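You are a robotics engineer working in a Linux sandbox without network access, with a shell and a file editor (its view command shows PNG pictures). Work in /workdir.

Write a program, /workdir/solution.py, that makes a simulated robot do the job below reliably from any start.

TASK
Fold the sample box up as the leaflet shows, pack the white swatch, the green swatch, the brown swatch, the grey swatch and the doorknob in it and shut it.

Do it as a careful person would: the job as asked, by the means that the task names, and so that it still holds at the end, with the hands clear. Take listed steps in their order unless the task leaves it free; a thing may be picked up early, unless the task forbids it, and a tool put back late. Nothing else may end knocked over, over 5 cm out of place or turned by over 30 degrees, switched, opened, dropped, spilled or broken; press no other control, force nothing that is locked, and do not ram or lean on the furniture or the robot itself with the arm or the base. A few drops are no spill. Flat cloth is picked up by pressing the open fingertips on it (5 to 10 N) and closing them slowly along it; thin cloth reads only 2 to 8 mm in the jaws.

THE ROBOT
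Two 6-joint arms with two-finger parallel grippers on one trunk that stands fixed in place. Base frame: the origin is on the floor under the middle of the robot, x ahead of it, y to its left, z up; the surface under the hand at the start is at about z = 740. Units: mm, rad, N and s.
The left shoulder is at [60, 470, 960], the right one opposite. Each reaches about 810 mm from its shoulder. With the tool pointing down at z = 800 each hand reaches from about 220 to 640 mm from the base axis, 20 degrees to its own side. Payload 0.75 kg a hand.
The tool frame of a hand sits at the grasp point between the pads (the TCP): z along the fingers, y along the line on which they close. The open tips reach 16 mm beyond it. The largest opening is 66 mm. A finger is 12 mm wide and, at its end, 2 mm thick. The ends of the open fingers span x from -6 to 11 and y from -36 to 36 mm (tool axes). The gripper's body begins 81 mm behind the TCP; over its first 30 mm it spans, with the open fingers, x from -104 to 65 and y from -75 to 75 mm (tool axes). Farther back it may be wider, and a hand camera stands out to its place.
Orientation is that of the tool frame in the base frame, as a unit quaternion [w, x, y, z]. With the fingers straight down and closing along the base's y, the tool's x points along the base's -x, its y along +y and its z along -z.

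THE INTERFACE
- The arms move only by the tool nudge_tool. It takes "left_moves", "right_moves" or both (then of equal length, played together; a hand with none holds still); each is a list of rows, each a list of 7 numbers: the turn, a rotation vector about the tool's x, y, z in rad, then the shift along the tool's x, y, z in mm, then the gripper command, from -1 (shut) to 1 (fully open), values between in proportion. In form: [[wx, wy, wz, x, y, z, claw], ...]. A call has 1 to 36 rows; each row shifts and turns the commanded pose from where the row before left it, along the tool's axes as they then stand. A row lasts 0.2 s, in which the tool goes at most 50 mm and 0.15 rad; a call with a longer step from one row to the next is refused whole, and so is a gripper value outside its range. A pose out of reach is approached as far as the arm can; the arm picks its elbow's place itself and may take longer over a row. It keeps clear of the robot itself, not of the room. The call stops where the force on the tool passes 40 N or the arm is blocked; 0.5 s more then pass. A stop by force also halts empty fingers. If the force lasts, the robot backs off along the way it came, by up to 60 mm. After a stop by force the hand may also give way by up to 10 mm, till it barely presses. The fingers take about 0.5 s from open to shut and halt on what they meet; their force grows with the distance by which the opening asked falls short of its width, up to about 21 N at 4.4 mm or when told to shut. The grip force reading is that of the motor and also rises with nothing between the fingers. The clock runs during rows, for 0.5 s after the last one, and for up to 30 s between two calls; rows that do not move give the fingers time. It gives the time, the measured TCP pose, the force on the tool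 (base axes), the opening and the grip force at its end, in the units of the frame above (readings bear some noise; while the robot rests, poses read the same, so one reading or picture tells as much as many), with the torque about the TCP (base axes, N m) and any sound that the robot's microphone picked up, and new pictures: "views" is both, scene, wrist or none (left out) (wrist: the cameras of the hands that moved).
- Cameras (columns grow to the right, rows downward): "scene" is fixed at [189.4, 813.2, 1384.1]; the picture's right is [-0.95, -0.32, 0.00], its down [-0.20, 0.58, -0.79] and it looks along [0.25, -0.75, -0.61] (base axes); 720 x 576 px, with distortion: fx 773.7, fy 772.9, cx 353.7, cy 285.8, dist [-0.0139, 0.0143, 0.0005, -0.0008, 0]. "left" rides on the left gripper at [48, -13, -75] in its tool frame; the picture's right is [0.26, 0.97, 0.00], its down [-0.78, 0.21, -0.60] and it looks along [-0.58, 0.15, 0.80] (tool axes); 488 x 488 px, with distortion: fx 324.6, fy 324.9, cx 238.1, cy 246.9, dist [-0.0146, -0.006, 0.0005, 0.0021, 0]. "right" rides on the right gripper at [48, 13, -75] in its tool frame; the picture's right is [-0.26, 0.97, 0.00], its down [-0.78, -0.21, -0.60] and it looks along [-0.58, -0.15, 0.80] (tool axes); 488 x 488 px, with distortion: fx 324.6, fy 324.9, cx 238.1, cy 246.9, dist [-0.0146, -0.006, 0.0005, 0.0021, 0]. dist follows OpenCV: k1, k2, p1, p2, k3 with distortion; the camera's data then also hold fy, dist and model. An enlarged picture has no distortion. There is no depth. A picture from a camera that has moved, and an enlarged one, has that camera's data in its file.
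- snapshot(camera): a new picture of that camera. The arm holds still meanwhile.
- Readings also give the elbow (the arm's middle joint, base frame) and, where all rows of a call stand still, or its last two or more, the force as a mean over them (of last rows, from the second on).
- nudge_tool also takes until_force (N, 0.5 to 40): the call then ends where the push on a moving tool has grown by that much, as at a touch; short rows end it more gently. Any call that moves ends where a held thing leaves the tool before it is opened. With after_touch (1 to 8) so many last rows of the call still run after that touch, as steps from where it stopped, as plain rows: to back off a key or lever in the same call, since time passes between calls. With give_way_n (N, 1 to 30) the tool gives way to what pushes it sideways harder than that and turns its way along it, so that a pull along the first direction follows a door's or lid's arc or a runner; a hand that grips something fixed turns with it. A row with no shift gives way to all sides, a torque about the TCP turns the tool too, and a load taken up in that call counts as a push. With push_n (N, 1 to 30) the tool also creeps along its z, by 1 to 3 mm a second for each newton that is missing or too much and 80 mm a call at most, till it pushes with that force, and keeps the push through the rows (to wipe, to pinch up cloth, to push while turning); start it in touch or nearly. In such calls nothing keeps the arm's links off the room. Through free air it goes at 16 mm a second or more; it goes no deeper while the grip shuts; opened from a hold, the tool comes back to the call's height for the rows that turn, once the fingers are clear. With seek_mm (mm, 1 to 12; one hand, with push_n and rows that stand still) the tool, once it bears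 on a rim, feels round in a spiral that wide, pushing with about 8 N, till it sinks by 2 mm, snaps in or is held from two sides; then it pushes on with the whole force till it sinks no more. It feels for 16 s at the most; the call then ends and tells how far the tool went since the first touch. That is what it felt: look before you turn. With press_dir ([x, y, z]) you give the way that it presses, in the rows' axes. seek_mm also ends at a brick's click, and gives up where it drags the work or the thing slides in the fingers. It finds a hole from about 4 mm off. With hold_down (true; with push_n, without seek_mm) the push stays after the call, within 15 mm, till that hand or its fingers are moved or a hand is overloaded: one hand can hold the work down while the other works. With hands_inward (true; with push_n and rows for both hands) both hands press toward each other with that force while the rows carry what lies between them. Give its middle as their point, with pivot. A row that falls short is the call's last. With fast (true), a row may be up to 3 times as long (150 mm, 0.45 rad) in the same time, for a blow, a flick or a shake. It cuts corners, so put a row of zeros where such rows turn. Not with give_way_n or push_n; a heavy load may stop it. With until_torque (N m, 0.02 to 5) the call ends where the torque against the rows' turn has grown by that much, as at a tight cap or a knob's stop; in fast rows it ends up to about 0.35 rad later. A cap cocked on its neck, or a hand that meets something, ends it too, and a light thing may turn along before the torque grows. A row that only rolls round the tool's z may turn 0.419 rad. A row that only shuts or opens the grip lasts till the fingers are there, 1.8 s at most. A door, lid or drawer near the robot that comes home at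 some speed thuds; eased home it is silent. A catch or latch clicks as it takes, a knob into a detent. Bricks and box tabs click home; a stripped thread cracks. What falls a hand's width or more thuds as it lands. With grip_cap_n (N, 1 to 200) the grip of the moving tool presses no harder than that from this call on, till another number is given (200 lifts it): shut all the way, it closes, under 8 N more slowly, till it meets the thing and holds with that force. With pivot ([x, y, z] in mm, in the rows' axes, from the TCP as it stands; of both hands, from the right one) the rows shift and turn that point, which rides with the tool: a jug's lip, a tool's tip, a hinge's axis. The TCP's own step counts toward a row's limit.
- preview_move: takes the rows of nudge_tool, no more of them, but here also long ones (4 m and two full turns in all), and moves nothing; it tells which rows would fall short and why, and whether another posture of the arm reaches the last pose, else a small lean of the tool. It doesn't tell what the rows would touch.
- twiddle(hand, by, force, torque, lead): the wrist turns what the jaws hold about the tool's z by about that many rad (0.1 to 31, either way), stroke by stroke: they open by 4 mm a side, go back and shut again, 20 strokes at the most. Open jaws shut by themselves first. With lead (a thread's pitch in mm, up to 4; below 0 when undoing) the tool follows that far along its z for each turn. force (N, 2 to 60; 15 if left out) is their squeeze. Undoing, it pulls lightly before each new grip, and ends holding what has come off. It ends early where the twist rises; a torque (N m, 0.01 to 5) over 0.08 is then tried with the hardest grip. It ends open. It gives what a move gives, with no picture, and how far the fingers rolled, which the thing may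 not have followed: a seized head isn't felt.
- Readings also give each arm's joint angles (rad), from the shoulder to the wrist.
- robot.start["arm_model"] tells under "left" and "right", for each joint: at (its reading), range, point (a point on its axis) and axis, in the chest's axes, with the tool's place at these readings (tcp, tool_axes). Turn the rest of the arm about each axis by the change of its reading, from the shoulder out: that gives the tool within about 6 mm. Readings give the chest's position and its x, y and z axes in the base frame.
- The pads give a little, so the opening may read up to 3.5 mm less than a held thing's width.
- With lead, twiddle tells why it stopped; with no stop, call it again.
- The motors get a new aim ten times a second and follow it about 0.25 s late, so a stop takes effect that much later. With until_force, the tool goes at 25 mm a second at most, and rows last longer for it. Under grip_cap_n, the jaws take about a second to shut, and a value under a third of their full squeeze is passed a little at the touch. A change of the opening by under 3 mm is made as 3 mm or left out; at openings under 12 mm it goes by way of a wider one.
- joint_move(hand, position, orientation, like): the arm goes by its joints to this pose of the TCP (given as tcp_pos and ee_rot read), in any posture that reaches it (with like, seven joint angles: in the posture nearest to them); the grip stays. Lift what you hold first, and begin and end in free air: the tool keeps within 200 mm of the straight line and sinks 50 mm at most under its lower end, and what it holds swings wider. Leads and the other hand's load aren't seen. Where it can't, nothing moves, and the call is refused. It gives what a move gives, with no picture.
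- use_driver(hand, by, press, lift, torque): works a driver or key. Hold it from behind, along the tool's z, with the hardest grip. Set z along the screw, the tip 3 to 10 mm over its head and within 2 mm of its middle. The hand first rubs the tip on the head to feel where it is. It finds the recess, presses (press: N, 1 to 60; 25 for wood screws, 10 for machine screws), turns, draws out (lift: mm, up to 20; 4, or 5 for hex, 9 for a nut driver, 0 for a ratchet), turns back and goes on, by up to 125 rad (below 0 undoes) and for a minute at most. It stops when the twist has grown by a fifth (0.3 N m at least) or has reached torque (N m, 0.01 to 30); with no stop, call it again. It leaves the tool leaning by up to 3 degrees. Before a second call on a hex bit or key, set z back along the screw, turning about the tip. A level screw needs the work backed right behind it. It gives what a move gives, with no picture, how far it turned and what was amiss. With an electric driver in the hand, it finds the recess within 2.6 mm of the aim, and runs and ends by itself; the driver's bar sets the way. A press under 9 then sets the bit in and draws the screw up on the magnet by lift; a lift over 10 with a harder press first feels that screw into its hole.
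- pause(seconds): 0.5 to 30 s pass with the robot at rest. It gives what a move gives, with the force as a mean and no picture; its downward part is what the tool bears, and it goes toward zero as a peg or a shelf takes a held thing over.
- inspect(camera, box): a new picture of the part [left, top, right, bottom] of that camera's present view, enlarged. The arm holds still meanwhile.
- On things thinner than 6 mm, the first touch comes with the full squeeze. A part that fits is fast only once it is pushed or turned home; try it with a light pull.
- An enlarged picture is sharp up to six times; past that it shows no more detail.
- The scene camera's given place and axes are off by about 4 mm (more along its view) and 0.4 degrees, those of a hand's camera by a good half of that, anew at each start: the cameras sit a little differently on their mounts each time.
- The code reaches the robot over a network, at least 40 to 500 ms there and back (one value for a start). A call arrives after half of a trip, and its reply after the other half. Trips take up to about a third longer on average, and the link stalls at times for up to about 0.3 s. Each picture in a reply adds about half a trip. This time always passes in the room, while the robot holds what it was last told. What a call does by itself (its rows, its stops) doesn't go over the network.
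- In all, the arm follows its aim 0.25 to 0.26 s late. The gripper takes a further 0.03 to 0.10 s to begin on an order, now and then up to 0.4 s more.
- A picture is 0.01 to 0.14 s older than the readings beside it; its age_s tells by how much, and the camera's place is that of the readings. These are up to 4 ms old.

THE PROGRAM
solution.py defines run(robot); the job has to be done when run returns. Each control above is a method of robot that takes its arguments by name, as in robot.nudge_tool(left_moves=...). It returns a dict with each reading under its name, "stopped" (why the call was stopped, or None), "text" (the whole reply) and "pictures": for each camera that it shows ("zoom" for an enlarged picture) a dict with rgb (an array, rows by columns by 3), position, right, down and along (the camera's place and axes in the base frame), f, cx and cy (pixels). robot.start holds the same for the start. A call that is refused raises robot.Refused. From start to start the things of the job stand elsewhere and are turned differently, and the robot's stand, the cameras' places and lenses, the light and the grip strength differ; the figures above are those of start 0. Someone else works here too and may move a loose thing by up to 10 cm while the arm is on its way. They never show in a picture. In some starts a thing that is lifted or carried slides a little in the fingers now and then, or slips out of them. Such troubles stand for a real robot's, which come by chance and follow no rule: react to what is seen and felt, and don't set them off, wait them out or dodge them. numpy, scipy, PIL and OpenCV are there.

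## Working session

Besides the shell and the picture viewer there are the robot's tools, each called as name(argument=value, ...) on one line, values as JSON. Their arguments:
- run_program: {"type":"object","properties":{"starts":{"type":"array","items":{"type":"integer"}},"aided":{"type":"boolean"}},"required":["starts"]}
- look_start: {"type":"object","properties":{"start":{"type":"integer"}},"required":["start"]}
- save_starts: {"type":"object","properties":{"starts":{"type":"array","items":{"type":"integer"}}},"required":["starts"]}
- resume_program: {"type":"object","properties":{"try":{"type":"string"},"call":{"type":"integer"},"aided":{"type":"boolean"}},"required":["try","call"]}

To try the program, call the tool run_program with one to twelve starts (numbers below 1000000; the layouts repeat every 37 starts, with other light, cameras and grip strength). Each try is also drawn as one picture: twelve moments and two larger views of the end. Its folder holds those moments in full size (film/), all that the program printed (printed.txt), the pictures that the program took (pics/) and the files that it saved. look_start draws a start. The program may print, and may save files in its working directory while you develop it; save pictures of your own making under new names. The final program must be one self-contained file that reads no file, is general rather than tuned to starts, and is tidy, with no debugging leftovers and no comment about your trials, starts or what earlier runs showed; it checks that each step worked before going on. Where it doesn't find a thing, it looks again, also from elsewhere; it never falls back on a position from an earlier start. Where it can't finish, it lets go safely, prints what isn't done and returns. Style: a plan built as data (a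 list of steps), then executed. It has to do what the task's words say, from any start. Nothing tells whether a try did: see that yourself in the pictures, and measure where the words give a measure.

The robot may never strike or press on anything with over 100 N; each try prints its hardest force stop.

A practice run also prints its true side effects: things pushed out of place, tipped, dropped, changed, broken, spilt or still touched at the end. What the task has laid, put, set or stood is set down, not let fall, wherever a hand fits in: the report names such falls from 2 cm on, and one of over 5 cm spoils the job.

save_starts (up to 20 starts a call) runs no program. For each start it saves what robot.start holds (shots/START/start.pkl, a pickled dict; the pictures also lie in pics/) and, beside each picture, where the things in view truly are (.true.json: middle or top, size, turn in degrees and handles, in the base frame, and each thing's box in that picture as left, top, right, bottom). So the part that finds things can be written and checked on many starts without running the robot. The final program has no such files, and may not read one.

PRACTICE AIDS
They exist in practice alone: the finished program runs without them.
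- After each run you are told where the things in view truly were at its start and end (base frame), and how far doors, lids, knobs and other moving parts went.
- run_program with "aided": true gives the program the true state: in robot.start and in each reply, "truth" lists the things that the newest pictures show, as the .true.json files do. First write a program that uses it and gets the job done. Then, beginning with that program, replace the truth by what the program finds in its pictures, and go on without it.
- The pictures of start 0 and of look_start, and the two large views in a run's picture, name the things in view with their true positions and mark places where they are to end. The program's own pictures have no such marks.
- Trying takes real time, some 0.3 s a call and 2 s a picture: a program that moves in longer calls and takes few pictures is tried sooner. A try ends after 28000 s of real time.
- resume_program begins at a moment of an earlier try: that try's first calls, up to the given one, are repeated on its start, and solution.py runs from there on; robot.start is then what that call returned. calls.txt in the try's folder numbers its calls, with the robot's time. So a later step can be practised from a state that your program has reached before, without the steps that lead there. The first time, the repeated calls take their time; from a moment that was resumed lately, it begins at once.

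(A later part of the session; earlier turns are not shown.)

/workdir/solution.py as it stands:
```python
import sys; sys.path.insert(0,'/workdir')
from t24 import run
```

```bash
cd /workdir; for d in runs/077*; do echo $d; cat $d/out.txt; done
```

```text
runs/077_start115
near side left (60, 0, -1)
b-0.4 g10 i6 s14 sl4 r*-1.6(2.7 1.3) d10: w0-3.0 zi-0.0 zo-0.2 yi+1.1 | w1-3.4 yi-1.6 box-3 a12
b-1.6 g10 i6 s14 sl4 r*-1.6(2.9 1.0) d9: w0-8.7 zi+0.1 zo-0.4 yi+7.8 | w1-9.5 yi+2.1 box-5 a9
b-1.0 g10 i6 s14 sl4 r*-1.6(2.7 1.2) d10: w0-5.4 zi+0.3 zo-0.2 yi+3.8 | w1-6.3 yi-0.5 box-4 a10
(10, 6, 14, 4) the left arm cannot follow its path
(7, 3, 8, 1) the left arm cannot follow its path
b-1.6 g7 i3 s8 sl1 r*-1.9(1.7 2.1) d9: w0-7.4 zi-0.1 zo-0.5 yi+5.5 | w1-7.3 yi+3.3 box-1 a9
runs/077_start127
near wing right (-220, 0, -1)
b-0.4 g10 i6 s14 sl4 r*-2.6(1.5 3.1) d10: w0-2.6 zi+0.2 zo+0.3 yi+2.0 | w1-2.6 yi+1.9 box+0 a12
b-1.6 g10 i6 s14 sl4 r*-2.7(1.4 3.4) d11: w0-12.4 zi-0.1 zo-0.1 yi+11.7 | w1-12.4 yi+10.3 box+0 a9
b-1.0 g10 i6 s14 sl4 r*-2.8(1.4 3.1) d10: w0-9.9 zi+0.0 zo+0.2 yi+10.1 | w1-9.9 yi+9.8 box+1 a10
b+0.2 g10 i6 s14 sl4 r*-2.7(2.1 2.5) d10: w0-4.7 zi-0.0 zo+0.6 yi+5.0 | w1-4.7 yi+4.7 box+1 a11
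b-0.4 g7 i3 s8 sl1 r*-2.5(1.9 2.6) d10: w0-1.4 zi+0.1 zo+0.0 yi+1.2 | w1-1.6 yi+0.9 box+1 a12
b-1.6 g7 i3 s8 sl1 r*-2.7(2.2 2.0) d11: w0-7.7 zi+0.5 zo+0.1 yi+10.2 | w1-10.2 yi+10.1 box+0 a0
b-1.0 g7 i3 s8 sl1 r*-2.5(2.2 2.3) d9: w0-7.2 zi-0.1 zo-0.2 yi+8.7 | w1-7.4 yi+8.4 box+1 a10
b+0.2 g7 i3 s8 sl1 r*-2.7(2.3 2.0) d10: w0-0.6 zi+0.1 zo+0.3 yi-0.2 | w1-0.7 yi-0.4 box+0 a12
b-0.4 g10 i3 s8 sl1 r*-2.6(1.8 2.7) d10: w0-1.4 zi+0.2 zo+0.2 yi+0.9 | w1-1.5 yi+1.0 box+0 a12
b-1.6 g10 i3 s8 sl1 r*-2.7(2.0 2.2) d11: w0-7.3 zi+0.7 zo+0.2 yi+6.9 | w1-9.9 yi+7.5 box+1 a1
b-1.0 g10 i3 s8 sl1 r*-2.6(2.1 2.3) d11: w0-7.2 zi+0.3 zo+0.1 yi+6.7 | w1-7.7 yi+7.0 box+1 a9
(10, 3, 8, 1) the right hand met something hard
b+0.2 g10 i3 s8 sl1 r*-2.6(1.2 3.1) d10: w0-1.7 zi-0.0 zo+0.5 yi+1.5 | w1-1.7 yi+1.5 box+1 a12
tuck right (0, 0, 1)
b-0.4 g10 i6 s14 sl4 r*-2.7(1.2 3.3) d11: w0-5.8 zi-0.1 zo-0.0 yi+5.7 | w1-6.0 yi+6.0 box+1 a11
b-1.6 g10 i6 s14 sl4 r*-2.9(1.6 2.9) d10: w0-13.4 zi+0.1 zo+0.3 yi+13.4 | w1-15.6 yi+13.7 box+0 a0
b-1.0 g10 i6 s14 sl4 r*-2.5(1.9 2.2) d10: w0-9.4 zi+0.3 zo+0.2 yi+9.3 | w1-9.5 yi+9.4 box+1 a10
b+0.2 g10 i6 s14 sl4 r*-2.8(1.7 2.7) d10: w0-3.4 zi+0.1 zo+0.7 yi+3.4 | w1-3.6 yi+3.8 box+1 a12
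b-0.4 g7 i3 s8 sl1 r*-2.6(1.5 2.8) d10: w0-2.8 zi+0.2 zo+0.0 yi+3.1 | w1-3.5 yi+3.6 box+0 a12
b-1.6 g7 i3 s8 sl1 r*-2.6(1.4 2.9) d9: w0-6.9 zi+0.7 zo+0.3 yi+12.5 | w1-9.0 yi+12.8 box+0 a0
b-1.0 g7 i3 s8 sl1 r*-2.5(1.8 2.5) d9: w0-5.6 zi+0.1 zo+0.0 yi+8.8 | w1-8.5 yi+8.6 box+1 a0
b+0.2 g7 i3 s8 sl1 r*-2.6(1.5 2.8) d8: w0-0.7 zi+0.3 zo+0.5 yi+0.2 | w1-1.0 yi+0.3 box+0 a13
b-0.4 g10 i3 s8 sl1 r*-2.6(1.2 3.3) d8: w0-4.0 zi+0.0 zo+0.2 yi+4.7 | w1-4.5 yi+5.3 box+1 a11
b-1.6 g10 i3 s8 sl1 r*-2.7(1.5 3.0) d9: w0-8.0 zi+0.5 zo-0.0 yi+8.8 | w1-9.1 yi+9.1 box+1 a1
b-1.0 g10 i3 s8 sl1 r*-2.6(1.5 3.0) d9: w0-6.9 zi+0.0 zo+0.0 yi+7.9 | w1-6.8 yi+8.0 box+1 a10
b+0.2 g10 i3 s8 sl1 r*-2.6(1.2 3.1) d8: w0-4.0 zi+0.2 zo+0.7 yi+5.2 | w1-4.4 yi+5.7 box+2 a11
runs/077_start128
near wing right (-235, 0, 1)
b-0.4 g10 i6 s14 sl4 r*-2.3(2.0 2.4) d10: w0-2.7 zi-0.1 zo-0.2 yi+1.5 | w1-2.7 yi+1.4 box+0 a11
b-1.6 g10 i6 s14 sl4 r*-2.4(2.3 2.1) d11: w0-12.0 zi+0.0 zo-0.0 yi+12.3 | w1-12.2 yi+7.2 box-4 a8
b-1.0 g10 i6 s14 sl4 r*-2.3(2.4 1.9) d11: w0-9.1 zi+0.0 zo-0.0 yi+7.5 | w1-10.0 yi+5.3 box-2 a10
b+0.2 g10 i6 s14 sl4 r*-2.2(2.5 1.5) d11: w0-1.9 zi+0.1 zo+0.0 yi+0.7 | w1-1.9 yi+0.4 box+0 a12
b-0.4 g7 i3 s8 sl1 r*-2.5(2.7 1.4) d10: w0-2.3 zi+0.1 zo+0.2 yi+5.9 | w1-4.9 yi+6.0 box+2 a11
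b-1.6 g7 i3 s8 sl1 r*-2.2(3.7 0.5) d11: w0-1.0 zi+0.2 zo-0.3 yi+9.2 | w1-8.4 yi+10.5 box+0 a0
b-1.0 g7 i3 s8 sl1 r*-2.5(2.1 2.1) d10: w0-5.0 zi-0.2 zo+0.0 yi+9.0 | w1-8.1 yi+8.9 box+1 a9
b+0.2 g7 i3 s8 sl1 r*-2.2(2.6 1.9) d10: w0-1.9 zi+0.1 zo+0.1 yi+0.4 | w1-1.9 yi+0.3 box+0 a12
b-0.4 g10 i3 s8 sl1 r*-2.1(2.6 1.7) d10: w0-4.2 zi+0.0 zo-0.1 yi+3.6 | w1-4.4 yi+3.6 box+1 a11
b-1.6 g10 i3 s8 sl1 r*-2.5(2.4 1.9) d12: w0-6.7 zi+0.5 zo+0.3 yi+8.3 | w1-9.8 yi+8.7 box+0 a1
b-1.0 g10 i3 s8 sl1 r*-2.5(2.0 2.5) d11: w0-7.2 zi+0.1 zo+0.2 yi+6.6 | w1-7.6 yi+6.3 box+1 a9
b+0.2 g10 i3 s8 sl1 r*-2.4(2.4 1.9) d11: w0-1.9 zi-0.2 zo-0.0 yi+0.8 | w1-2.6 yi+1.3 box+1 a12
tuck right (15, 6, 1)
b-0.4 g10 i6 s14 sl4 r*-2.6(2.2 1.8) d11: w0-5.9 zi-0.0 zo+0.1 yi+8.8 | w1-7.3 yi+10.4 box+3 a11
b-1.6 g10 i6 s14 sl4 r*-2.7(1.6 2.4) d10: w0-13.8 zi+0.0 zo+0.0 yi+15.4 | w1-15.7 yi+15.7 box+2 a0
b-1.0 g10 i6 s14 sl4 r*-2.7(1.9 2.2) d9: w0-10.1 zi+0.2 zo+0.3 yi+11.9 | w1-10.7 yi+12.9 box+3 a10
b+0.2 g10 i6 s14 sl4 r*-2.6(1.8 2.1) d11: w0-1.1 zi-0.2 zo+0.1 yi+0.9 | w1-1.3 yi+1.3 box+0 a12
b-0.4 g7 i3 s8 sl1 r*-2.4(1.4 3.0) d9: w0-1.5 zi+0.0 zo-0.1 yi+3.4 | w1-1.8 yi+3.8 box+2 a12
b-1.6 g7 i3 s8 sl1 r*-2.5(1.6 2.6) d9: w0-5.6 zi+0.6 zo+0.2 yi+13.5 | w1-9.9 yi+15.9 box+1 a0
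b-1.0 g7 i3 s8 sl1 r*-2.4(1.6 2.4) d10: w0-6.0 zi+0.3 zo+0.2 yi+8.7 | w1-6.7 yi+9.5 box+2 a11
b+0.2 g7 i3 s8 sl1 r*-2.5(2.0 2.1) d9: w0-0.5 zi-0.1 zo-0.0 yi+0.9 | w1-0.4 yi+1.1 box+1 a12
b-0.4 g10 i3 s8 sl1 r*-2.4(1.8 2.4) d10: w0-2.4 zi-0.0 zo-0.1 yi+2.8 | w1-2.6 yi+3.4 box+1 a12
b-1.6 g10 i3 s8 sl1 r*-2.6(1.7 2.4) d10: w0-8.1 zi+0.3 zo-0.0 yi+9.4 | w1-8.6 yi+10.0 box+1 a0
b-1.0 g10 i3 s8 sl1 r*-2.8(1.0 3.5) d7: w0-7.7 zi+0.2 zo+0.4 yi+10.0 | w1-9.1 yi+10.6 box+2 a1
b+0.2 g10 i3 s8 sl1 r*-2.6(1.3 3.0) d9: w0-0.5 zi-0.1 zo+0.2 yi+0.8 | w1-0.5 yi+1.0 box+1 a12
runs/077_start133
near wing right (-235, 0, 1)
b-0.4 g10 i6 s14 sl4 r*-2.4(1.4 3.1) d9: w0-3.4 zi-0.1 zo+0.0 yi+4.9 | w1-3.4 yi+4.6 box+1 a12
b-1.6 g10 i6 s14 sl4 r*-2.6(1.2 3.2) d9: w0-10.3 zi-0.2 zo-0.0 yi+12.9 | w1-11.3 yi+8.9 box-3 a9
b-1.0 g10 i6 s14 sl4 r*-2.3(1.4 3.1) d9: w0-6.3 zi+0.1 zo+0.0 yi+7.5 | w1-6.9 yi+6.8 box+1 a11
b+0.2 g10 i6 s14 sl4 r*-2.5(1.4 2.8) d10: w0-1.3 zi-0.2 zo+0.0 yi+0.7 | w1-1.5 yi+0.2 box+0 a12
b-0.4 g7 i3 s8 sl1 r*-2.3(1.8 2.6) d9: w0-2.7 zi-0.1 zo-0.1 yi+2.9 | w1-3.0 yi+3.5 box+1 a12
b-1.6 g7 i3 s8 sl1 r*-2.4(1.6 2.7) d9: w0-6.1 zi+0.4 zo+0.1 yi+10.9 | w1-10.1 yi+10.9 box+1 a0
b-1.0 g7 i3 s8 sl1 r*-2.3(2.3 1.9) d11: w0-5.5 zi-0.2 zo-0.2 yi+8.1 | w1-5.7 yi+7.8 box+2 a11
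b+0.2 g7 i3 s8 sl1 r*-2.3(2.1 2.1) d8: w0-1.1 zi-0.1 zo+0.1 yi+2.1 | w1-1.4 yi+1.7 box+1 a12
b-0.4 g10 i3 s8 sl1 r*-2.0(2.4 1.9) d11: w0-1.3 zi+0.1 zo-0.1 yi+1.3 | w1-1.4 yi+1.2 box+1 a12
b-1.6 g10 i3 s8 sl1 r*-2.3(1.7 2.8) d8: w0-6.9 zi+0.0 zo-0.1 yi+12.4 | w1-9.1 yi+12.2 box+0 a0
b-1.0 g10 i3 s8 sl1 r*-2.6(1.0 3.4) d8: w0-5.2 zi-0.2 zo+0.1 yi+10.2 | w1-7.7 yi+9.8 box+2 a9
b+0.2 g10 i3 s8 sl1 r*-2.1(2.0 2.4) d8: w0-1.3 zi+0.1 zo+0.1 yi+1.2 | w1-1.2 yi+0.8 box+0 a12
tuck right (15, 0, -1)
b-0.4 g10 i6 s14 sl4 r*-3.0(0.8 3.6) d12: w0-5.9 zi-0.1 zo+0.5 yi+5.5 | w1-6.0 yi+5.2 box+0 a11
b-1.6 g10 i6 s14 sl4 r*-2.8(1.1 3.3) d10: w0-11.8 zi+0.2 zo+0.2 yi+11.6 | w1-15.6 yi+10.3 box-4 a0
b-1.0 g10 i6 s14 sl4 r*-2.4(1.1 3.4) d10: w0-6.2 zi+0.0 zo-0.1 yi+5.0 | w1-6.4 yi+4.7 box+0 a11
b+0.2 g10 i6 s14 sl4 r*-2.6(1.2 2.9) d11: w0-1.2 zi+0.1 zo+0.4 yi+0.5 | w1-1.4 yi+0.2 box+0 a12
b-0.4 g7 i3 s8 sl1 r*-2.5(1.2 3.0) d11: w0-1.0 zi+0.1 zo+0.0 yi+1.6 | w1-1.2 yi+1.4 box+2 a12
b-1.6 g7 i3 s8 sl1 r*-2.2(2.0 2.7) d9: w0-7.1 zi+0.1 zo-0.3 yi+10.4 | w1-9.2 yi+10.2 box+2 a1
b-1.0 g7 i3 s8 sl1 r*-2.6(0.8 3.6) d10: w0-6.7 zi-0.2 zo-0.1 yi+9.2 | w1-6.7 yi+9.0 box+3 a9
b+0.2 g7 i3 s8 sl1 r*-2.4(0.9 3.5) d11: w0-1.3 zi+0.0 zo+0.5 yi+0.3 | w1-1.2 yi+0.2 box+0 a12
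b-0.4 g10 i3 s8 sl1 r*-2.4(1.9 2.2) d10: w0-1.7 zi+0.1 zo+0.0 yi+2.1 | w1-2.0 yi+1.8 box+1 a12
b-1.6 g10 i3 s8 sl1 r*-2.5(1.6 2.5) d9: w0-7.3 zi+0.3 zo+0.3 yi+12.4 | w1-8.9 yi+12.1 box+1 a0
b-1.0 g10 i3 s8 sl1 r*-2.6(1.5 2.6) d11: w0-7.7 zi-0.1 zo-0.1 yi+9.2 | w1-8.7 yi+8.9 box+2 a1
b+0.2 g10 i3 s8 sl1 r*-2.2(2.1 2.2) d9: w0-1.0 zi+0.4 zo+0.3 yi+0.9 | w1-1.2 yi+0.5 box+1 a12
```

```bash
cd /workdir; ls; wc -l src/*.py; cat dev.sh; cat build.py
```

```text
__pycache__
boxm.py
build.py
c1.py
c2.py
c3.py
c4.py
c5.py
c6.py
c7.py
cal1.pkl
cal1.py
cal2.pkl
cal2.py
cal3.py
cal4.py
cal5.py
dbg.py
dev.py
dev.sh
dev2.py
dev3.py
dev4.py
dev5.py
dry.py
dry2.py
dryall.sh
e1.py
e2.py
ed.py
fine.txt
fr.py
fr2.py
fr3.py
fr4.py
fr5.py
fv.py
geo.py
harness.py
kin.py
lay.py
lay2.py
lg.sh
mont.py
p1.py
pics
plat.py
rec
rect.py
rig.py
rig0.py
runs
shots
sol.py
sol_ctx13a.py
sol_ctx14a.py
solution.py
src
st.sh
start0
strokes.py
t1.py
t10.py
t11.py
t12.py
t13.py
t14.py
t15.py
t16.py
t17.py
t18.py
t19.py
t2.py
t20.py
t21.py
t22.py
t23.py
t24.py
t3.py
t4.py
t5.py
t6.py
t7.py
t8.py
t9.py
top.py
variant.txt
vis.py
   129 src/a_geometry.py
   105 src/b_box.py
   227 src/c_arm.py
   286 src/d_sight.py
   134 src/d_things.py
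   355 src/e_rig.py
   601 src/f_fold.py
   143 src/g_lid.py
   233 src/h_pack.py
   108 src/z_plan.py
  2321 total
# usage: dev.sh stop limit
python3 build.py && cat > solution.py <<F
import sys; sys.path.insert(0,'/workdir')
from harness import go
def run(robot): go(robot,${1:-99},${2:-99})
F
import glob
open('/workdir/sol.py','w').write(''.join(open(f).read() for f in sorted(glob.glob('/workdir/src/*.py'))).rstrip()+'\n')
```

```bash
cd /workdir; cat src/f_fold.py
```

```text
# ---------------------------------------------------------------------------- holding and sliding

FACINGS = (1, -1)
FACING_OPTIONS = {(facing,): 0 for facing in FACINGS}
WAYSIDE = np.array([372.0, 5, 0])


def tips(axes, point, across=0, along=0):
    """The tool's frame when its tips, this far across and along from their middle, are at a point."""
    return pose(axes, point - axes @ [TIP_CENTRE + along, across, TIP])


def astride(crease, stance, roll, point, outward=0):
    """The tool's frame with its jaws across a crease, rolled about it by an angle.

    The stance is (place along the crease, lean along it, facing). `point` is y + iz in the crease's
    frame: where the tips are, taken `outward` from their middle.
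    """
    along, lean, facing = stance
    axes = rot_x(roll * DEG) @ rot_y(lean * DEG) @ np.diag([facing, -facing, -1])
    return crease @ tips(axes, [along, point.real, point.imag], -facing * outward, 5 * facing * np.sign(lean))


def stances(places, leans, lean_cost):
    return {(along, lean, facing): 0.3 * rank + lean_cost * abs(lean)
            for rank, along in enumerate(places) for lean in leans for facing in FACINGS}


def seated(job, hand, crease, stance, depth):
    """With the inner tip on the card: the crease's frame as if that tip were at `depth`, and its true depth."""
    planned = astride(crease, stance, 0, -depth + 1j, -OPEN / 2)
    tip = place(inverse(planned) @ crease, [stance[0], -depth, 1])
    along, y, z = place(inverse(crease) @ job.arms[hand].tool(), tip)
    return crease @ pose(at=[along - stance[0], y + depth, z - 1]), -y


def pinch(job, hand, tool):
    """Goes to a frame astride a flap and shuts the jaws on it."""
    job.move(hand, tool, step=15, free=True)
    job.move(hand, Way(width=0, rows=3), hold=2)
    if not 0.8 < job.width(hand) < 9:
        raise Trouble('the fingers have missed the card')


def hold_down(job, hand, spots, clear_of, force):
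    """Keeps the box in place with shut fingertips, at one of some spots of its flat parts."""
    def path(rank, tilt, swing, roll):
        point = place(job.box.frame, [*spots[rank], CARD])
        heading = np.arctan2(*(point - SHOULDER[hand])[1::-1])
        axes = rot_z(heading + swing * DEG) @ rot_y(np.pi - tilt * DEG) @ rot_z(roll * DEG)
        tool = raised(tips(axes, point), np.abs(axes[2, :2]) @ [5, 2])
        return [raised(tool, 70), tool]

    options = {(rank, tilt, swing, roll): 0.3 * rank + 0.08 * tilt + 0.005 * abs(roll)
               for rank in range(len(spots)) for tilt in (10, 20, 30, 40) for swing in (-40, -20, 0, 20, 40)
               for roll in (0, 90, -90, 150, -150)}
    option = job.choose([hand], options, path, 0, clear_of, standing_card(job.box)).option
    job.approach(hand, lambda: path(*option)[0], 0)
    job.land(hand, path(*option)[1], force)
    job.engaged.add(hand)


def slide(job, station):
    """Takes the box by a raised side wall and slides it to a spot, or first to where both hands reach it."""
    goals = [station] + [WAYSIDE] * int(norm(job.box.spot[:2] - WAYSIDE[:2]) > 15)

    def astride_wall(wall, stance):
        angle = job.box.folds[wall]
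        return astride(job.box.crease(wall), stance, angle - 90, 24 * turned(angle))

    def path(rank, wall, *stance):
        box = job.box
        grasp = inverse(box.frame) @ astride_wall(wall, stance)
        frames = [on_table(box.spot + (goals[rank] - box.spot) * part) @ grasp for part in np.linspace(0, 1, 5)]
        return [raised(frames[0], 60), *frames, raised(frames[-1], 60)]

    options = {}
    for wall in SIDES:
        card = standing_card(job.box, (wall,))
        for stance, cost in stances((0, 20, -20, 40, -40, 60, -60, 72, -72), range(-30, 31, 10), 0.15).items():
            if job.box.folds[wall] > 55 and gap(hand_balls(astride_wall(wall, stance), 30), card) > 3:
                options.update({(rank, wall, *stance): 30 * rank + cost for rank in range(len(goals))})
    _, hand, option, balls = job.choose(HANDS, options, path, 40)
    job.make_room(hand, balls)
    job.approach(hand, lambda: path(*option)[0], 43)
    _, grasp, *frames, above = path(*option)
    pinch(job, hand, grasp)
    job.belief.loosen(8, 3)
    job.move(hand, *[raised(frame, 1) for frame in frames], step=8)
    job.belief.mean[Belief.SPOT] = goals[option[0]]
    job.move(hand, Way(width=33, rows=3), above)
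    job.check(hand)


def bring_box(job, station):
    """Sees to it that the box lies at a station (x, y, yaw in degrees)."""
    goal = np.array(station) * [1, 1, DEG]
    for _ in range(4):
        off = job.box.spot - goal
        if norm(off[:2]) < 10 and abs(off[2]) < 4 * DEG:
            return
        slide(job, goal)
    raise Trouble('the box does not follow the hand')


# ---------------------------------------------------------------------------- creasing flaps

SIDES = ('near side', 'far side')
Flap = namedtuple('Flap', 'length places last_stroke')
FLAPS = {
    'near side': Flap(51, (0, 20, -20, 40, -40, 60, -60, 72, -72), 137),
    'far side': Flap(51, (0, -20, 20, -40, 40, -60, 60), 137),
    'top': Flap(50.1, (-15, 0, 15), 122),
    'near wing': Flap(42.5, (-235, -250, -220), 164),
    'far wing': Flap(42.5, (250, 235, 265), 164),
    'tuck': Flap(42.7, (0, 15, -15), 122),
}
Stroke = namedtuple('Stroke', 'end grip squeeze inward dwell')
TOP_WIDTH = 6.8
STEEPEST_ROLL = 45


def bend_of(box, name):
    """A flap's angle; the top of the front wall and the inner wall count as one flap."""
    return box.folds[name] + (box.folds['inner'] if name == 'top' else 0)


def creased(job, name, goal):
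    return bend_of(job.box, name) >= goal


def section(name, angle):
    """The root and the edge of a flap's outer face, as y + iz in its crease's frame."""
    root = TOP_WIDTH * turned(angle / 2) if name == 'top' else 0
    return root + turned(angle) * (np.array([0, FLAPS[name].length]) - 0.5j * CARD)


def opening(name, angle, depth, roll):
    """The opening at which the outer finger meets a flap, with the inner tip `depth` inside its crease."""
    root, edge = (section(name, angle) + depth - 0.5j * CARD) * turned(-roll)
    at_tip = np.interp(0, [root.imag, edge.imag], [root.real, edge.real]) if root.imag < 0 < edge.imag else -np.inf
    return max(edge.real - edge.imag * np.tan(5 * DEG), at_tip)


def first_roll(angle):
    return np.interp(angle, [1, 4, 12, 40], [-2.6, -2.2, 0, 3])


def stroke_depth(name, angle):
    """How far inside the crease the inner tip can stand, with the outer one clear of the flap's edge."""
    margin = 4 if name == 'top' else 6.5 if angle < 20 else 4
    deepest = 11 if angle < 5 else FLAPS[name].length * (0.8 if FLAPS[name].last_stroke < 160 else 0.88)
    return min(OPEN - section(name, angle)[1].real - margin, deepest)


def stroke_rolls(name, depth, start, end):
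    """(angle, roll) pairs at which the outer finger carries the flap's edge along without sliding."""
    def edge(angle):
        return section(name, angle)[1] + depth - 0.5j * CARD

    first = first_roll(start)
    height = max((edge(start) * turned(-first)).imag, 0)
    for angle in np.linspace(start, end, max(2, int((end - start) / 6) + 1)):
        roll = (np.angle(edge(angle)) - np.arcsin(min(1, height / abs(edge(angle))))) / DEG
        least = np.interp(angle - start, [0, 35], [first, STEEPEST_ROLL]) if start > 45 else first
        yield angle, np.clip(roll, least, STEEPEST_ROLL)


def expect_bend(job, name, angle, spread):
    inner = bend_of(job.box, name) - job.box.folds[name]
    job.foresee({name: angle - inner}, spread, [{name: other} for other in (0, 15, 32, 50, 68)])


def stroke_for(name, start):
    """The stroke that suits a flap which stands at an angle."""
    if start < 5:
        return Stroke(41, 7, 12, 3, 3) if name == 'top' else Stroke(25, 10, 14, 6, 3)
    if start < 26:
        return Stroke(41 if name == 'top' else start + 49, 7, 8, 3, 3)
    if start < 50:
        return Stroke(120, 12, 4, 4, 1)
    return Stroke(FLAPS[name].last_stroke, 200, 0, 0, 5)


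def rock(job, hand, crease):
    """Rocks the open jaws from their outer tip onto the inner one; returns the roll at which both would touch."""
    def tip_heights():
        ends = place(inverse(crease) @ job.arms[hand].tool(), [(TIP_CENTRE, y, TIP) for y in (-OPEN / 2, OPEN / 2)])
        return ends[np.argsort(ends[:, 1]), 2]

    tool, outer = job.arms[hand].tool(), tip_heights()[1]
    middle = pose(crease[:3, :3], place(tool, [TIP_CENTRE, 0, TIP]))
    job.move(hand, Way(middle @ pose(rot_x(4 * DEG)) @ inverse(middle) @ tool, force=DOWN * 22, rows=3), hold=2)
    return (outer - tip_heights()[0]) / OPEN / DEG


def set_astride(job, hand, name, stance, depth):
    """Stands the open jaws astride a flap; returns its crease's frame as felt, and the inner tip's true depth."""
    start, crease = bend_of(job.box, name), job.box.crease(name)
    flat = start < 5
    landing = raised(astride(crease, stance, -4.6 if flat else first_roll(start), 1j - depth, -OPEN / 2), 2.3 * flat)
    job.move(hand, raised(landing, section(name, start)[1].imag + 14))
    job.land(hand, landing, 22)
    tilt = np.clip(rock(job, hand, crease) + 0.4 - first_roll(0), -2.5, 2.5) if flat else 0
    crease, true_depth = seated(job, hand, crease, stance, depth)
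    return crease @ pose(rot_x(tilt * DEG), [0, -depth, 1]) @ pose(at=[0, depth, -1]), true_depth


def stroke(job, hand, name, stance):
    """Bends a flap further: the inner fingertip pins the card while the hand rolls round it."""
    start = bend_of(job.box, name)
    end, grip, squeeze, inward, dwell = stroke_for(name, start)
    springs_to = max(0.59 * end - (13 if name == 'top' else 0.5 if dwell > 3 else 5.5), start)
    depth = stroke_depth(name, start)
    crease, true_depth = set_astride(job, hand, name, stance, depth)

    def at(roll, width):
        return astride(crease, stance, roll, 1j - depth, -width / 2)

    away = max(unit((crease[:3, 3] - SHOULDER[hand]) * [1, 1, 0]) @ crease[:3, 1], 0)
    ways = []
    for angle, roll in stroke_rolls(name, true_depth, start, end):
        width = opening(name, angle, true_depth, roll)
        if start < 50:
            force = DOWN * (24 + 5 * away - 4 * (end > 100)) - crease[:3, 1] * (inward + (9 if end > 100 else 5) * away)
        else:
            force = DOWN * np.interp(angle, [90, 150], [17, 22])
        slow = start < 5 and angle < 14
        ways.append(Way(at(roll, width), width - squeeze, force, rows=4 if slow else 2 if 26 <= start < 50 else 1))
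    job.move(hand, replace(ways[0], force=DOWN * 20, rows=2), step=3, hold=3, grip=grip)
    if name == 'top' and start < 26 and job.width(hand) < opening(name, start, 1, first_roll(start)):
        raise Trouble('the fingertip is too near the crease')
    expect_bend(job, name, springs_to, 3 + 0.12 * (springs_to - start))
    job.move(hand, *ways[1:], step=7, hold=2, grip=grip)
    slipped, stalled = start < 26 and job.width(hand) < ways[-1].width + 1, start >= 26 and job.width(hand) > width + 8
    if slipped or stalled:
        expect_bend(job, name, start + 10 * stalled, 4 + 4 * stalled)
    job.wait(dwell)
    width = min(job.width(hand) + 25, OPEN)
    tip = inverse(crease) @ job.arms[hand].tool() @ inverse(ways[-1].tool) @ crease
    crease = crease @ pose(at=[0, place(tip, [stance[0], -depth, 1])[1] + depth, 0])
    job.move(hand, Way(at(roll, width), width, DOWN * 10), Way(at(3, OPEN), OPEN, DOWN * 10), step=8)
    job.leave(hand, section(name, springs_to)[1].imag + 14)
    aside = moved(job.arms[hand].goal(), crease[:3, :3] @ [0, -35, 10])
    if springs_to > 55 and job.arms[hand].reaches(aside):
        job.move(hand, aside)
    job.belief.loosen(2, 1)
    if stalled:
        job.find_box()
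    else:
        job.check(hand)


def crease_path(job, name, goal, stance):
    """Where the hand waits above a flap, and the extremes of its strokes on the way to an angle."""
    crease, angle, deepest = job.box.crease(name), bend_of(job.box, name), stroke_depth(name, goal - 15)
    extremes = [(-2.6, stroke_depth(name, angle), 66), (20, 9, 66), (34, 9, 60)]
    if goal > 26:
        extremes += [(45, 9, 50), (45, deepest, 45), (45, deepest, 10)]
    frames = [astride(crease, stance, roll, 1.5j - depth, -width / 2) for roll, depth, width in extremes]
    return [raised(frames[0], section(name, angle)[1].imag + 50), *frames]


def choose_crease(job, name, goal):
    options = stances(FLAPS[name].places, range(-30, 31, 6), 0.5)
    return job.choose(HANDS, options, lambda *stance: crease_path(job, name, goal, stance))


def crease_flap(job, name, goal):
    """Creases a flap stroke by stroke, until it stays at an angle."""
    _, hand, stance, balls = choose_crease(job, name, goal)
    job.make_room(hand, balls)
    job.approach(hand, lambda: crease_path(job, name, goal, stance)[0], OPEN)
    for _ in range(9):
        if creased(job, name, goal):
            return
        hover = crease_path(job, name, goal, stance)[0]
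        if norm(hover[:2, 3] - job.arms[hand].goal()[:2, 3]) > 85 or job.arms[hand].goal()[2, 3] > TABLE + 130:
            job.travel(hand, hover, OPEN)
        stroke(job, hand, name, stance)
    raise Trouble(f'the {name} does not stay up')


def first_side(job):
    """Raises the side wall that is easier to reach where the blank lies, enough to have a handle on it."""
    goals, costs = {'near side': 58, 'far side': 74}, {}
    for name in SIDES:
        with suppress(Trouble):
            costs[name] = choose_crease(job, name, 74).cost - 0.5 * job.box.folds[name]
    if not costs:
        raise Trouble('neither side wall can be reached')
    name = min(costs, key=costs.get)
    crease_flap(job, name, goals[name])


def prise_top(job, hand):
    """Breaks the crease below the top strip, from under the inner wall while the other hand pins the front wall.

    A squeeze on the inner wall's edge may break its own crease instead, so that only opens a gap.
    """
    def way(stance, tip, force=0j):
        crease = job.box.crease('top')
        return Way(astride(crease, stance, -50, tip, 25), 50, crease[:3, :3] @ [0, force.real, force.imag])

    def path(*stance):
        arc = [way(stance, turned(angle) * (28 - 2j), turned(angle) * 1j * force)
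               for angle, force in ((15, 0), (30, 4), (45, 8), (60, 9), (72, 9), (84, 9))]
        return [way(stance, 66 + 50j), way(stance, 66), way(stance, 45 + 1j, 2j), way(stance, 30 + 2j, 2j), *arc]

    crease_flap(job, 'top', 6)
    if creased(job, 'top', 26):
        return
    _, _, stance, balls = job.choose([hand], stances((-25, 25), (0,), 0), path)
    upright = standing_card(job.box.folded({'top': 92}), set(PANELS) - {'inner'})
    hold_down(job, OTHER[hand], [(u, 122) for u in (0, 15, -15, 30, -30)], np.vstack([balls, upright]), 28)
    job.approach(hand, lambda: path(*stance)[0].tool, 50)
    _, landing, *ways = path(*stance)
    job.land(hand, landing.tool, 4)
    lift = job.arms[hand].tool()[2, 3] - landing.tool[2, 3] + 1.5
    ways = [replace(each, tool=raised(each.tool, lift)) for each in [landing, *ways]]
    expect_bend(job, 'top', 37, 8)
    job.move(hand, *ways, step=5)
    job.wait(4)
    away = backed(ways[4].tool, 65)
    job.move(hand, *ways[-2:4:-1], Way(ways[4].tool), Way(away, step=20), Way(raised(away, 40), step=20), step=8)
    job.leave(OTHER[hand], 80)
    job.check(hand)
    if not creased(job, 'top', 26):
        raise Trouble('the inner wall has not come up')


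def turn_ear(job, name, hand, end, spots):
    """Pinches an ear and swings it in past square, while the other hand holds the blank."""
    side, height = PANELS[name].parent, 15 if end < 140 else 31

    def frames(facing, lean, angles):
        for angle in angles:
            flap = job.box.folded({side: 89, name: angle}).flap(name)
            point = place(flap, [np.sign(flap[2, 0]) * (PANELS[side].crease + height), 42, 0])
            z = DOWN + unit((point - SHOULDER[hand]) * [1, 1, 0]) * np.tan(lean * DEG)
            yield tips(aim(z - flap[:3, 2] * (z @ flap[:3, 2]), flap[:3, 1] * facing), point)

    def path(facing, lean):
        swing = list(frames(facing, lean, np.linspace(job.box.folds[name], end, 12)))
        return [raised(swing[0], 75 - height), *swing]

    options = {(facing, lean): 0.1 * lean for facing in FACINGS for lean in (0, 12, 24)}
    _, _, option, balls = job.choose([hand], options, path, 30)
    hold_down(job, OTHER[hand], spots, balls, 16)
    job.approach(hand, lambda: path(*option)[0], 43)
    _, grasp, *swing = path(*option)
    pinch(job, hand, grasp)
    rest = 0.58 * end
    job.foresee({name: rest})
    job.move(hand, *swing, step=10)
    job.wait(5)
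    back = list(frames(*option, np.linspace(end, rest + 3, 5)))
    job.move(hand, *back[1:], Way(width=23, rows=3), Way(raised(back[-1], 85 - height), step=25), step=12)
    job.check(hand)
    job.leave(OTHER[hand], 80)
    if job.box.folds[name] < rest - 20:
        raise Trouble(f'the {name} has not stayed in')


# ---------------------------------------------------------------------------- the double front wall

WALL_HEIGHT, FORK_PLACE = 51.2, 40
LOCKED = {'front': 89.5, 'top': 90, 'inner': 90, 'near side': 89.5, 'far side': 89.5,
          'near front ear': 90, 'far front ear': 90}
SPRUNG = [{'front': front, 'top': top, 'inner': inner, 'near side': 78, 'far side': 78,
           'near front ear': 78, 'far front ear': 78}
          for front in (35, 52) for top, inner in ((40, 0), (60, 0), (60, 30), (60, 55))]


class Brace:
    """A hand that stands astride a side wall and holds it upright, so that its ear lies low."""
    DEPTH = 35

    def __init__(self, job, hand, name, places, clear_of):
        def path(roll, *stance):
            return [astride(job.box.crease(name), stance, roll, 1.5j - self.DEPTH, -width / 2)
                    for width in (OPEN, opening(name, 90, self.DEPTH, roll))]

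        options = {(roll, *stance): cost + 0.1 * roll for roll in (6, 15, 25)
                   for stance, cost in stances(places, range(-30, 31, 10), 0.1).items()}
        option = job.choose([hand], options, path, 60, clear_of, standing_card(job.box, (name,))).option
        job.approach(hand, lambda: raised(path(*option)[0], 70), OPEN)
        job.land(hand, path(*option)[0], 20)
        job.engaged.add(hand)
        self.job, self.hand, self.name, self.roll, self.stance = job, hand, name, option[0], option[1:]
        self.crease, self.depth = seated(job, hand, job.box.crease(name), self.stance, self.DEPTH)

    def way(self, width, force):
        return Way(astride(self.crease, self.stance, self.roll, 1j - self.DEPTH, -width / 2), width, force)

    def hold(self, angle, press=20, push=0):
        """Holds the wall at an angle, pressing the floor down and pushing it towards the front."""
        way = self.way(opening(self.name, angle, self.depth, self.roll), self.job.box.frame[:3, :3] @ [0, push, -press])
        self.job.move(self.hand, replace(way, width=way.width + 1.5, rows=2), step=3)
        self.job.belief.expect(self.name, angle - 3, 3)

    def place(self):
        return place(self.job.arms[self.hand].tool(), [TIP_CENTRE, 0, TIP])[:2]

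    def release(self):
        self.job.move(self.hand, self.way(OPEN, DOWN * 12), step=5)
        self.job.leave(self.hand, 80)


def at_front(job, facing, outer_tip, roll, width, force=0j):
    """A waypoint astride the front wall; the tip and the force are y + iz in its crease's frame."""
    crease = job.box.crease('front')
    return Way(astride(crease, (FORK_PLACE, 0, facing), roll, outer_tip, width / 2), width,
               crease[:3, :3] @ [0, force.real, force.imag])


def under_front(job, facing, angle, force):
    """The outer tip of the open jaws holds the front wall at an angle."""
    return at_front(job, facing, turned(angle) * (43 - 0.5j * CARD), np.interp(angle, [50, 80], [-53, -58]), OPEN, force)


def over_front(job, facing, angle, reach, height, force):
    """The outer tip holds the front wall upright; the inner one has the inner wall rolled to an angle."""
    top = WALL_HEIGHT + TOP_WIDTH * turned(min(88, angle - 8))
    outer_tip = CARD / 2 + 1j * height
    span = outer_tip - 1j * (top + turned(angle) * (reach - 0.5j * CARD))
    return at_front(job, facing, outer_tip, min(np.angle(span) / DEG, 0), abs(span), force)


def entry_path(job, facing):
    """The outer finger slips under the front wall and raises it."""
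    entry = turned(job.box.folds['front']) * (43 - 17j)
    entry = entry.real + 1j * max(entry.imag, 6)
    return ([at_front(job, facing, entry + offset, -52, OPEN) for offset in (35 + 65j, 35 + 27j, 0)]
            + [under_front(job, facing, 62, -4 + 2j), under_front(job, facing, 80, -8 + 2j)])


def fork_path(job, facing):
    """With the front wall upright, the inner finger lays its top level."""
    return [over_front(job, facing, 60, 28, 41, -10 + 0j), over_front(job, facing, 70, 30, 38, -8 - 12j)]


def roll_path(job, facing):
    """The jaws close and stand up, and so roll the inner wall down over the ears."""
    keys = ((95, 32, 34, -1 - 6j), (115, 33, 30, -1 - 8j), (130, 34, 26, -1 - 9j), (145, 35, 22, -9j))
    return [over_front(job, facing, *key) for key in keys] + [at_front(job, facing, 1.5 + 16j, 0, 28, -3j)]


def lift_path(job, facing):
    """The front wall is drawn up by the inner wall."""
    box, frames = job.box, []
    for part in np.linspace(0, 1, 8):
        front, top = box.folds['front'], box.folds['top']
        flap = box.folded({'front': front + (72 - front) * part, 'top': top - 5 * part}).flap('inner')
        frames.append(tips(aim(-flap[:3, 1], flap[:3, 0] * facing), place(flap, [-30, 26, 0])))
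    return [backed(frames[0], 45), *frames]


def lift_front(job, hand, facing):
    job.approach(hand, lambda: lift_path(job, facing)[0], 43)
    _, *frames = lift_path(job, facing)
    pinch(job, hand, frames[0])
    job.foresee({'front': 35, 'top': job.box.folds['top'] - 3}, 4)
    job.move(hand, *frames[1:], step=10)
    job.wait(5)
    away = backed(frames[-4], 45)
    job.move(hand, *frames[-2:-5:-1], Way(width=43, rows=3), Way(away, step=25), raised(away, 30), step=12)
    job.check(hand)
    if job.box.folds['front'] < 22:
        raise Trouble('the front wall has not come up')


def stand_front(job, hand, facing, brace):
    """Pushes the front wall against the side wall's end, harder and harder, as the box gives way."""
    job.approach(hand, lambda: entry_path(job, facing)[0].tool, OPEN)
    _, lower, *ways = entry_path(job, facing)
    job.engaged.add(hand)
    job.foresee({'front': 86, 'top': 73, 'inner': 3, 'near front ear': 100, 'far front ear': 90}, 4, SPRUNG)
    job.move(hand, replace(lower, step=15), ways[0], step=7)
    held_at, lag = brace.place(), np.inf
    job.move(hand, *ways[1:], step=7)
    for force in (10, 13, 16, 19, 22):
        job.move(hand, replace(under_front(job, facing, 90.5, 2j - force), rows=2), step=5)
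        job.wait(2)
        job.belief.mean[Belief.SPOT][:2] += brace.place() - held_at
        held_at = brace.place()
        lag = (job.arms[hand].tool() - under_front(job, facing, 90.5, 0j).tool)[:3, 3] @ job.box.frame[:3, 1]
        if lag < 3:
            break
    if lag > 6:
        raise Trouble('the front wall does not come upright')
    job.wait(3)


def follow(job, hand, ways):
    """Rolls the inner wall along a path, and checks that the jaws could close on the way."""
    job.move(hand, *ways, step=7)
    if job.width(hand) > ways[-1].width + 7:
        raise Trouble('the inner wall does not roll over')


def roll_over(job, hand):
    """Raises the front wall and rolls the inner wall over both ears; returns the facing of the hand that holds it."""
    helper, flat = OTHER[hand], job.box.folds['front'] < 22

    def whole_path(facing):
        return entry_path(job, facing)[2:] + fork_path(job, facing) + roll_path(job, facing)

    lift = job.choose([hand], FACING_OPTIONS, lambda facing: lift_path(job, facing), 30) if flat else None
    _, _, (facing,), balls = job.choose([hand], FACING_OPTIONS, whole_path)
    early = np.vstack([hand_balls(way.tool, way.width) for way in entry_path(job, facing) + fork_path(job, facing)])
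    brace = Brace(job, helper, 'far side', (20, 35, 0), np.vstack([early, lift.balls]) if flat else early)
    brace.hold(89)
    if flat:
        lift_front(job, hand, *lift.option)
    brace.hold(90, 27, 5)
    stand_front(job, hand, facing, brace)
    follow(job, hand, fork_path(job, facing))
    brace.hold(92, 27, 3)
    job.wait(3)
    brace.release()
    job.belief.loosen(7, 2, 3)
    brace = Brace(job, helper, 'near side', (-20, -35, 0), balls)
    if job.box.folds['front'] < 70:
        raise Trouble('the front wall has fallen back')
    brace.hold(92)
    follow(job, hand, roll_path(job, facing))
    job.foresee({**LOCKED, 'top': 97, 'inner': 50}, 2, SPRUNG)
    brace.release()
    return facing


def straddle_path(job, facing):
    return [at_front(job, facing, 12 + 1j * height, 0, 56) for height in (90, 16)]


def straddle_front(job, hand):
    """Sets the open jaws over the double wall as it stands, and returns their facing."""
    facing, = job.choose([hand], FACING_OPTIONS, lambda facing: straddle_path(job, facing)).option
    job.approach(hand, lambda: straddle_path(job, facing)[0].tool, 56)
    job.move(hand, straddle_path(job, facing)[1], step=12, free=True)
    job.engaged.add(hand)
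    return facing


def squeeze_tabs(job, hand, facing):
    """Draws the inner wall's foot along the floor, easing its load, until the tabs are over their slots."""
    job.move(hand, at_front(job, facing, 1.5 + 5j, 0, 29, -2 - 6j), step=4, hold=3)
    tip = place(inverse(job.box.crease('front')) @ job.arms[hand].tool(), [0, 0, TIP])

    def squeeze(width, force, drop=0):
        job.move(hand, replace(at_front(job, facing, 1.5 + 1j * (tip[2] - drop), 0, width, force), width=0),
                 step=4, hold=3)

    for width, force in ((22, 0j), (20, 10j), (16, 10 + 12j), (12, 20 + 12j), (10, 22 + 16j),
                         (10, 25 + 18j), (10, 27 + 12j), (10, 27 + 20j)):
        squeeze(width, force)
        job.wait(3)
        if job.width(hand) < 5:
            raise Trouble('the inner wall has slipped from the fingers')
        if job.width(hand) < 12:
            squeeze(9, 16 + 8j)
            job.wait(2)
            squeeze(9, 10 - 20j, 2)
            return
    raise Trouble('the tabs have not reached their slots')


def press_tabs(job, hand, facing):
    """Lets go of the double wall and presses on its top."""
    job.foresee(LOCKED, 1, SPRUNG)
    job.arms[hand].target = job.arms[hand].q
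    job.move(hand, Way(width=40, rows=3))
    job.leave(hand, 80)
    job.belief.loosen(4, 2)
    job.check(hand)
    if job.box.folds['front'] < 80:
        raise Trouble('the front wall has sprung open')
    on_top = at_front(job, facing, -3.4 + 54j, 0, 0).tool
    job.move(hand, Way(raised(on_top, 25), 0, rows=3))
    job.land(hand, on_top, 32)
    job.wait(3)
    job.leave(hand, 70)


def lock_front(job, hand):
    """Rolls the front wall over the ears, and works its tabs into their slots until they click."""
    facing = (roll_over if job.box.folds['front'] < 80 else straddle_front)(job, hand)
    hold_down(job, OTHER[hand], [(FORK_PLACE + u, v) for u, v in ((0, 20), (0, 0), (0, -20), (-20, -20))], (), 32)
    squeeze_tabs(job, hand, facing)
    press_tabs(job, hand, facing)
    job.leave(OTHER[hand], 80)
    job.check(hand)
    if not front_locked(job, hand):
        raise Trouble('the tabs have not clicked home')


def front_locked(job, _):
    return job.clicks > 0 and job.box.folds['front'] > 80
```

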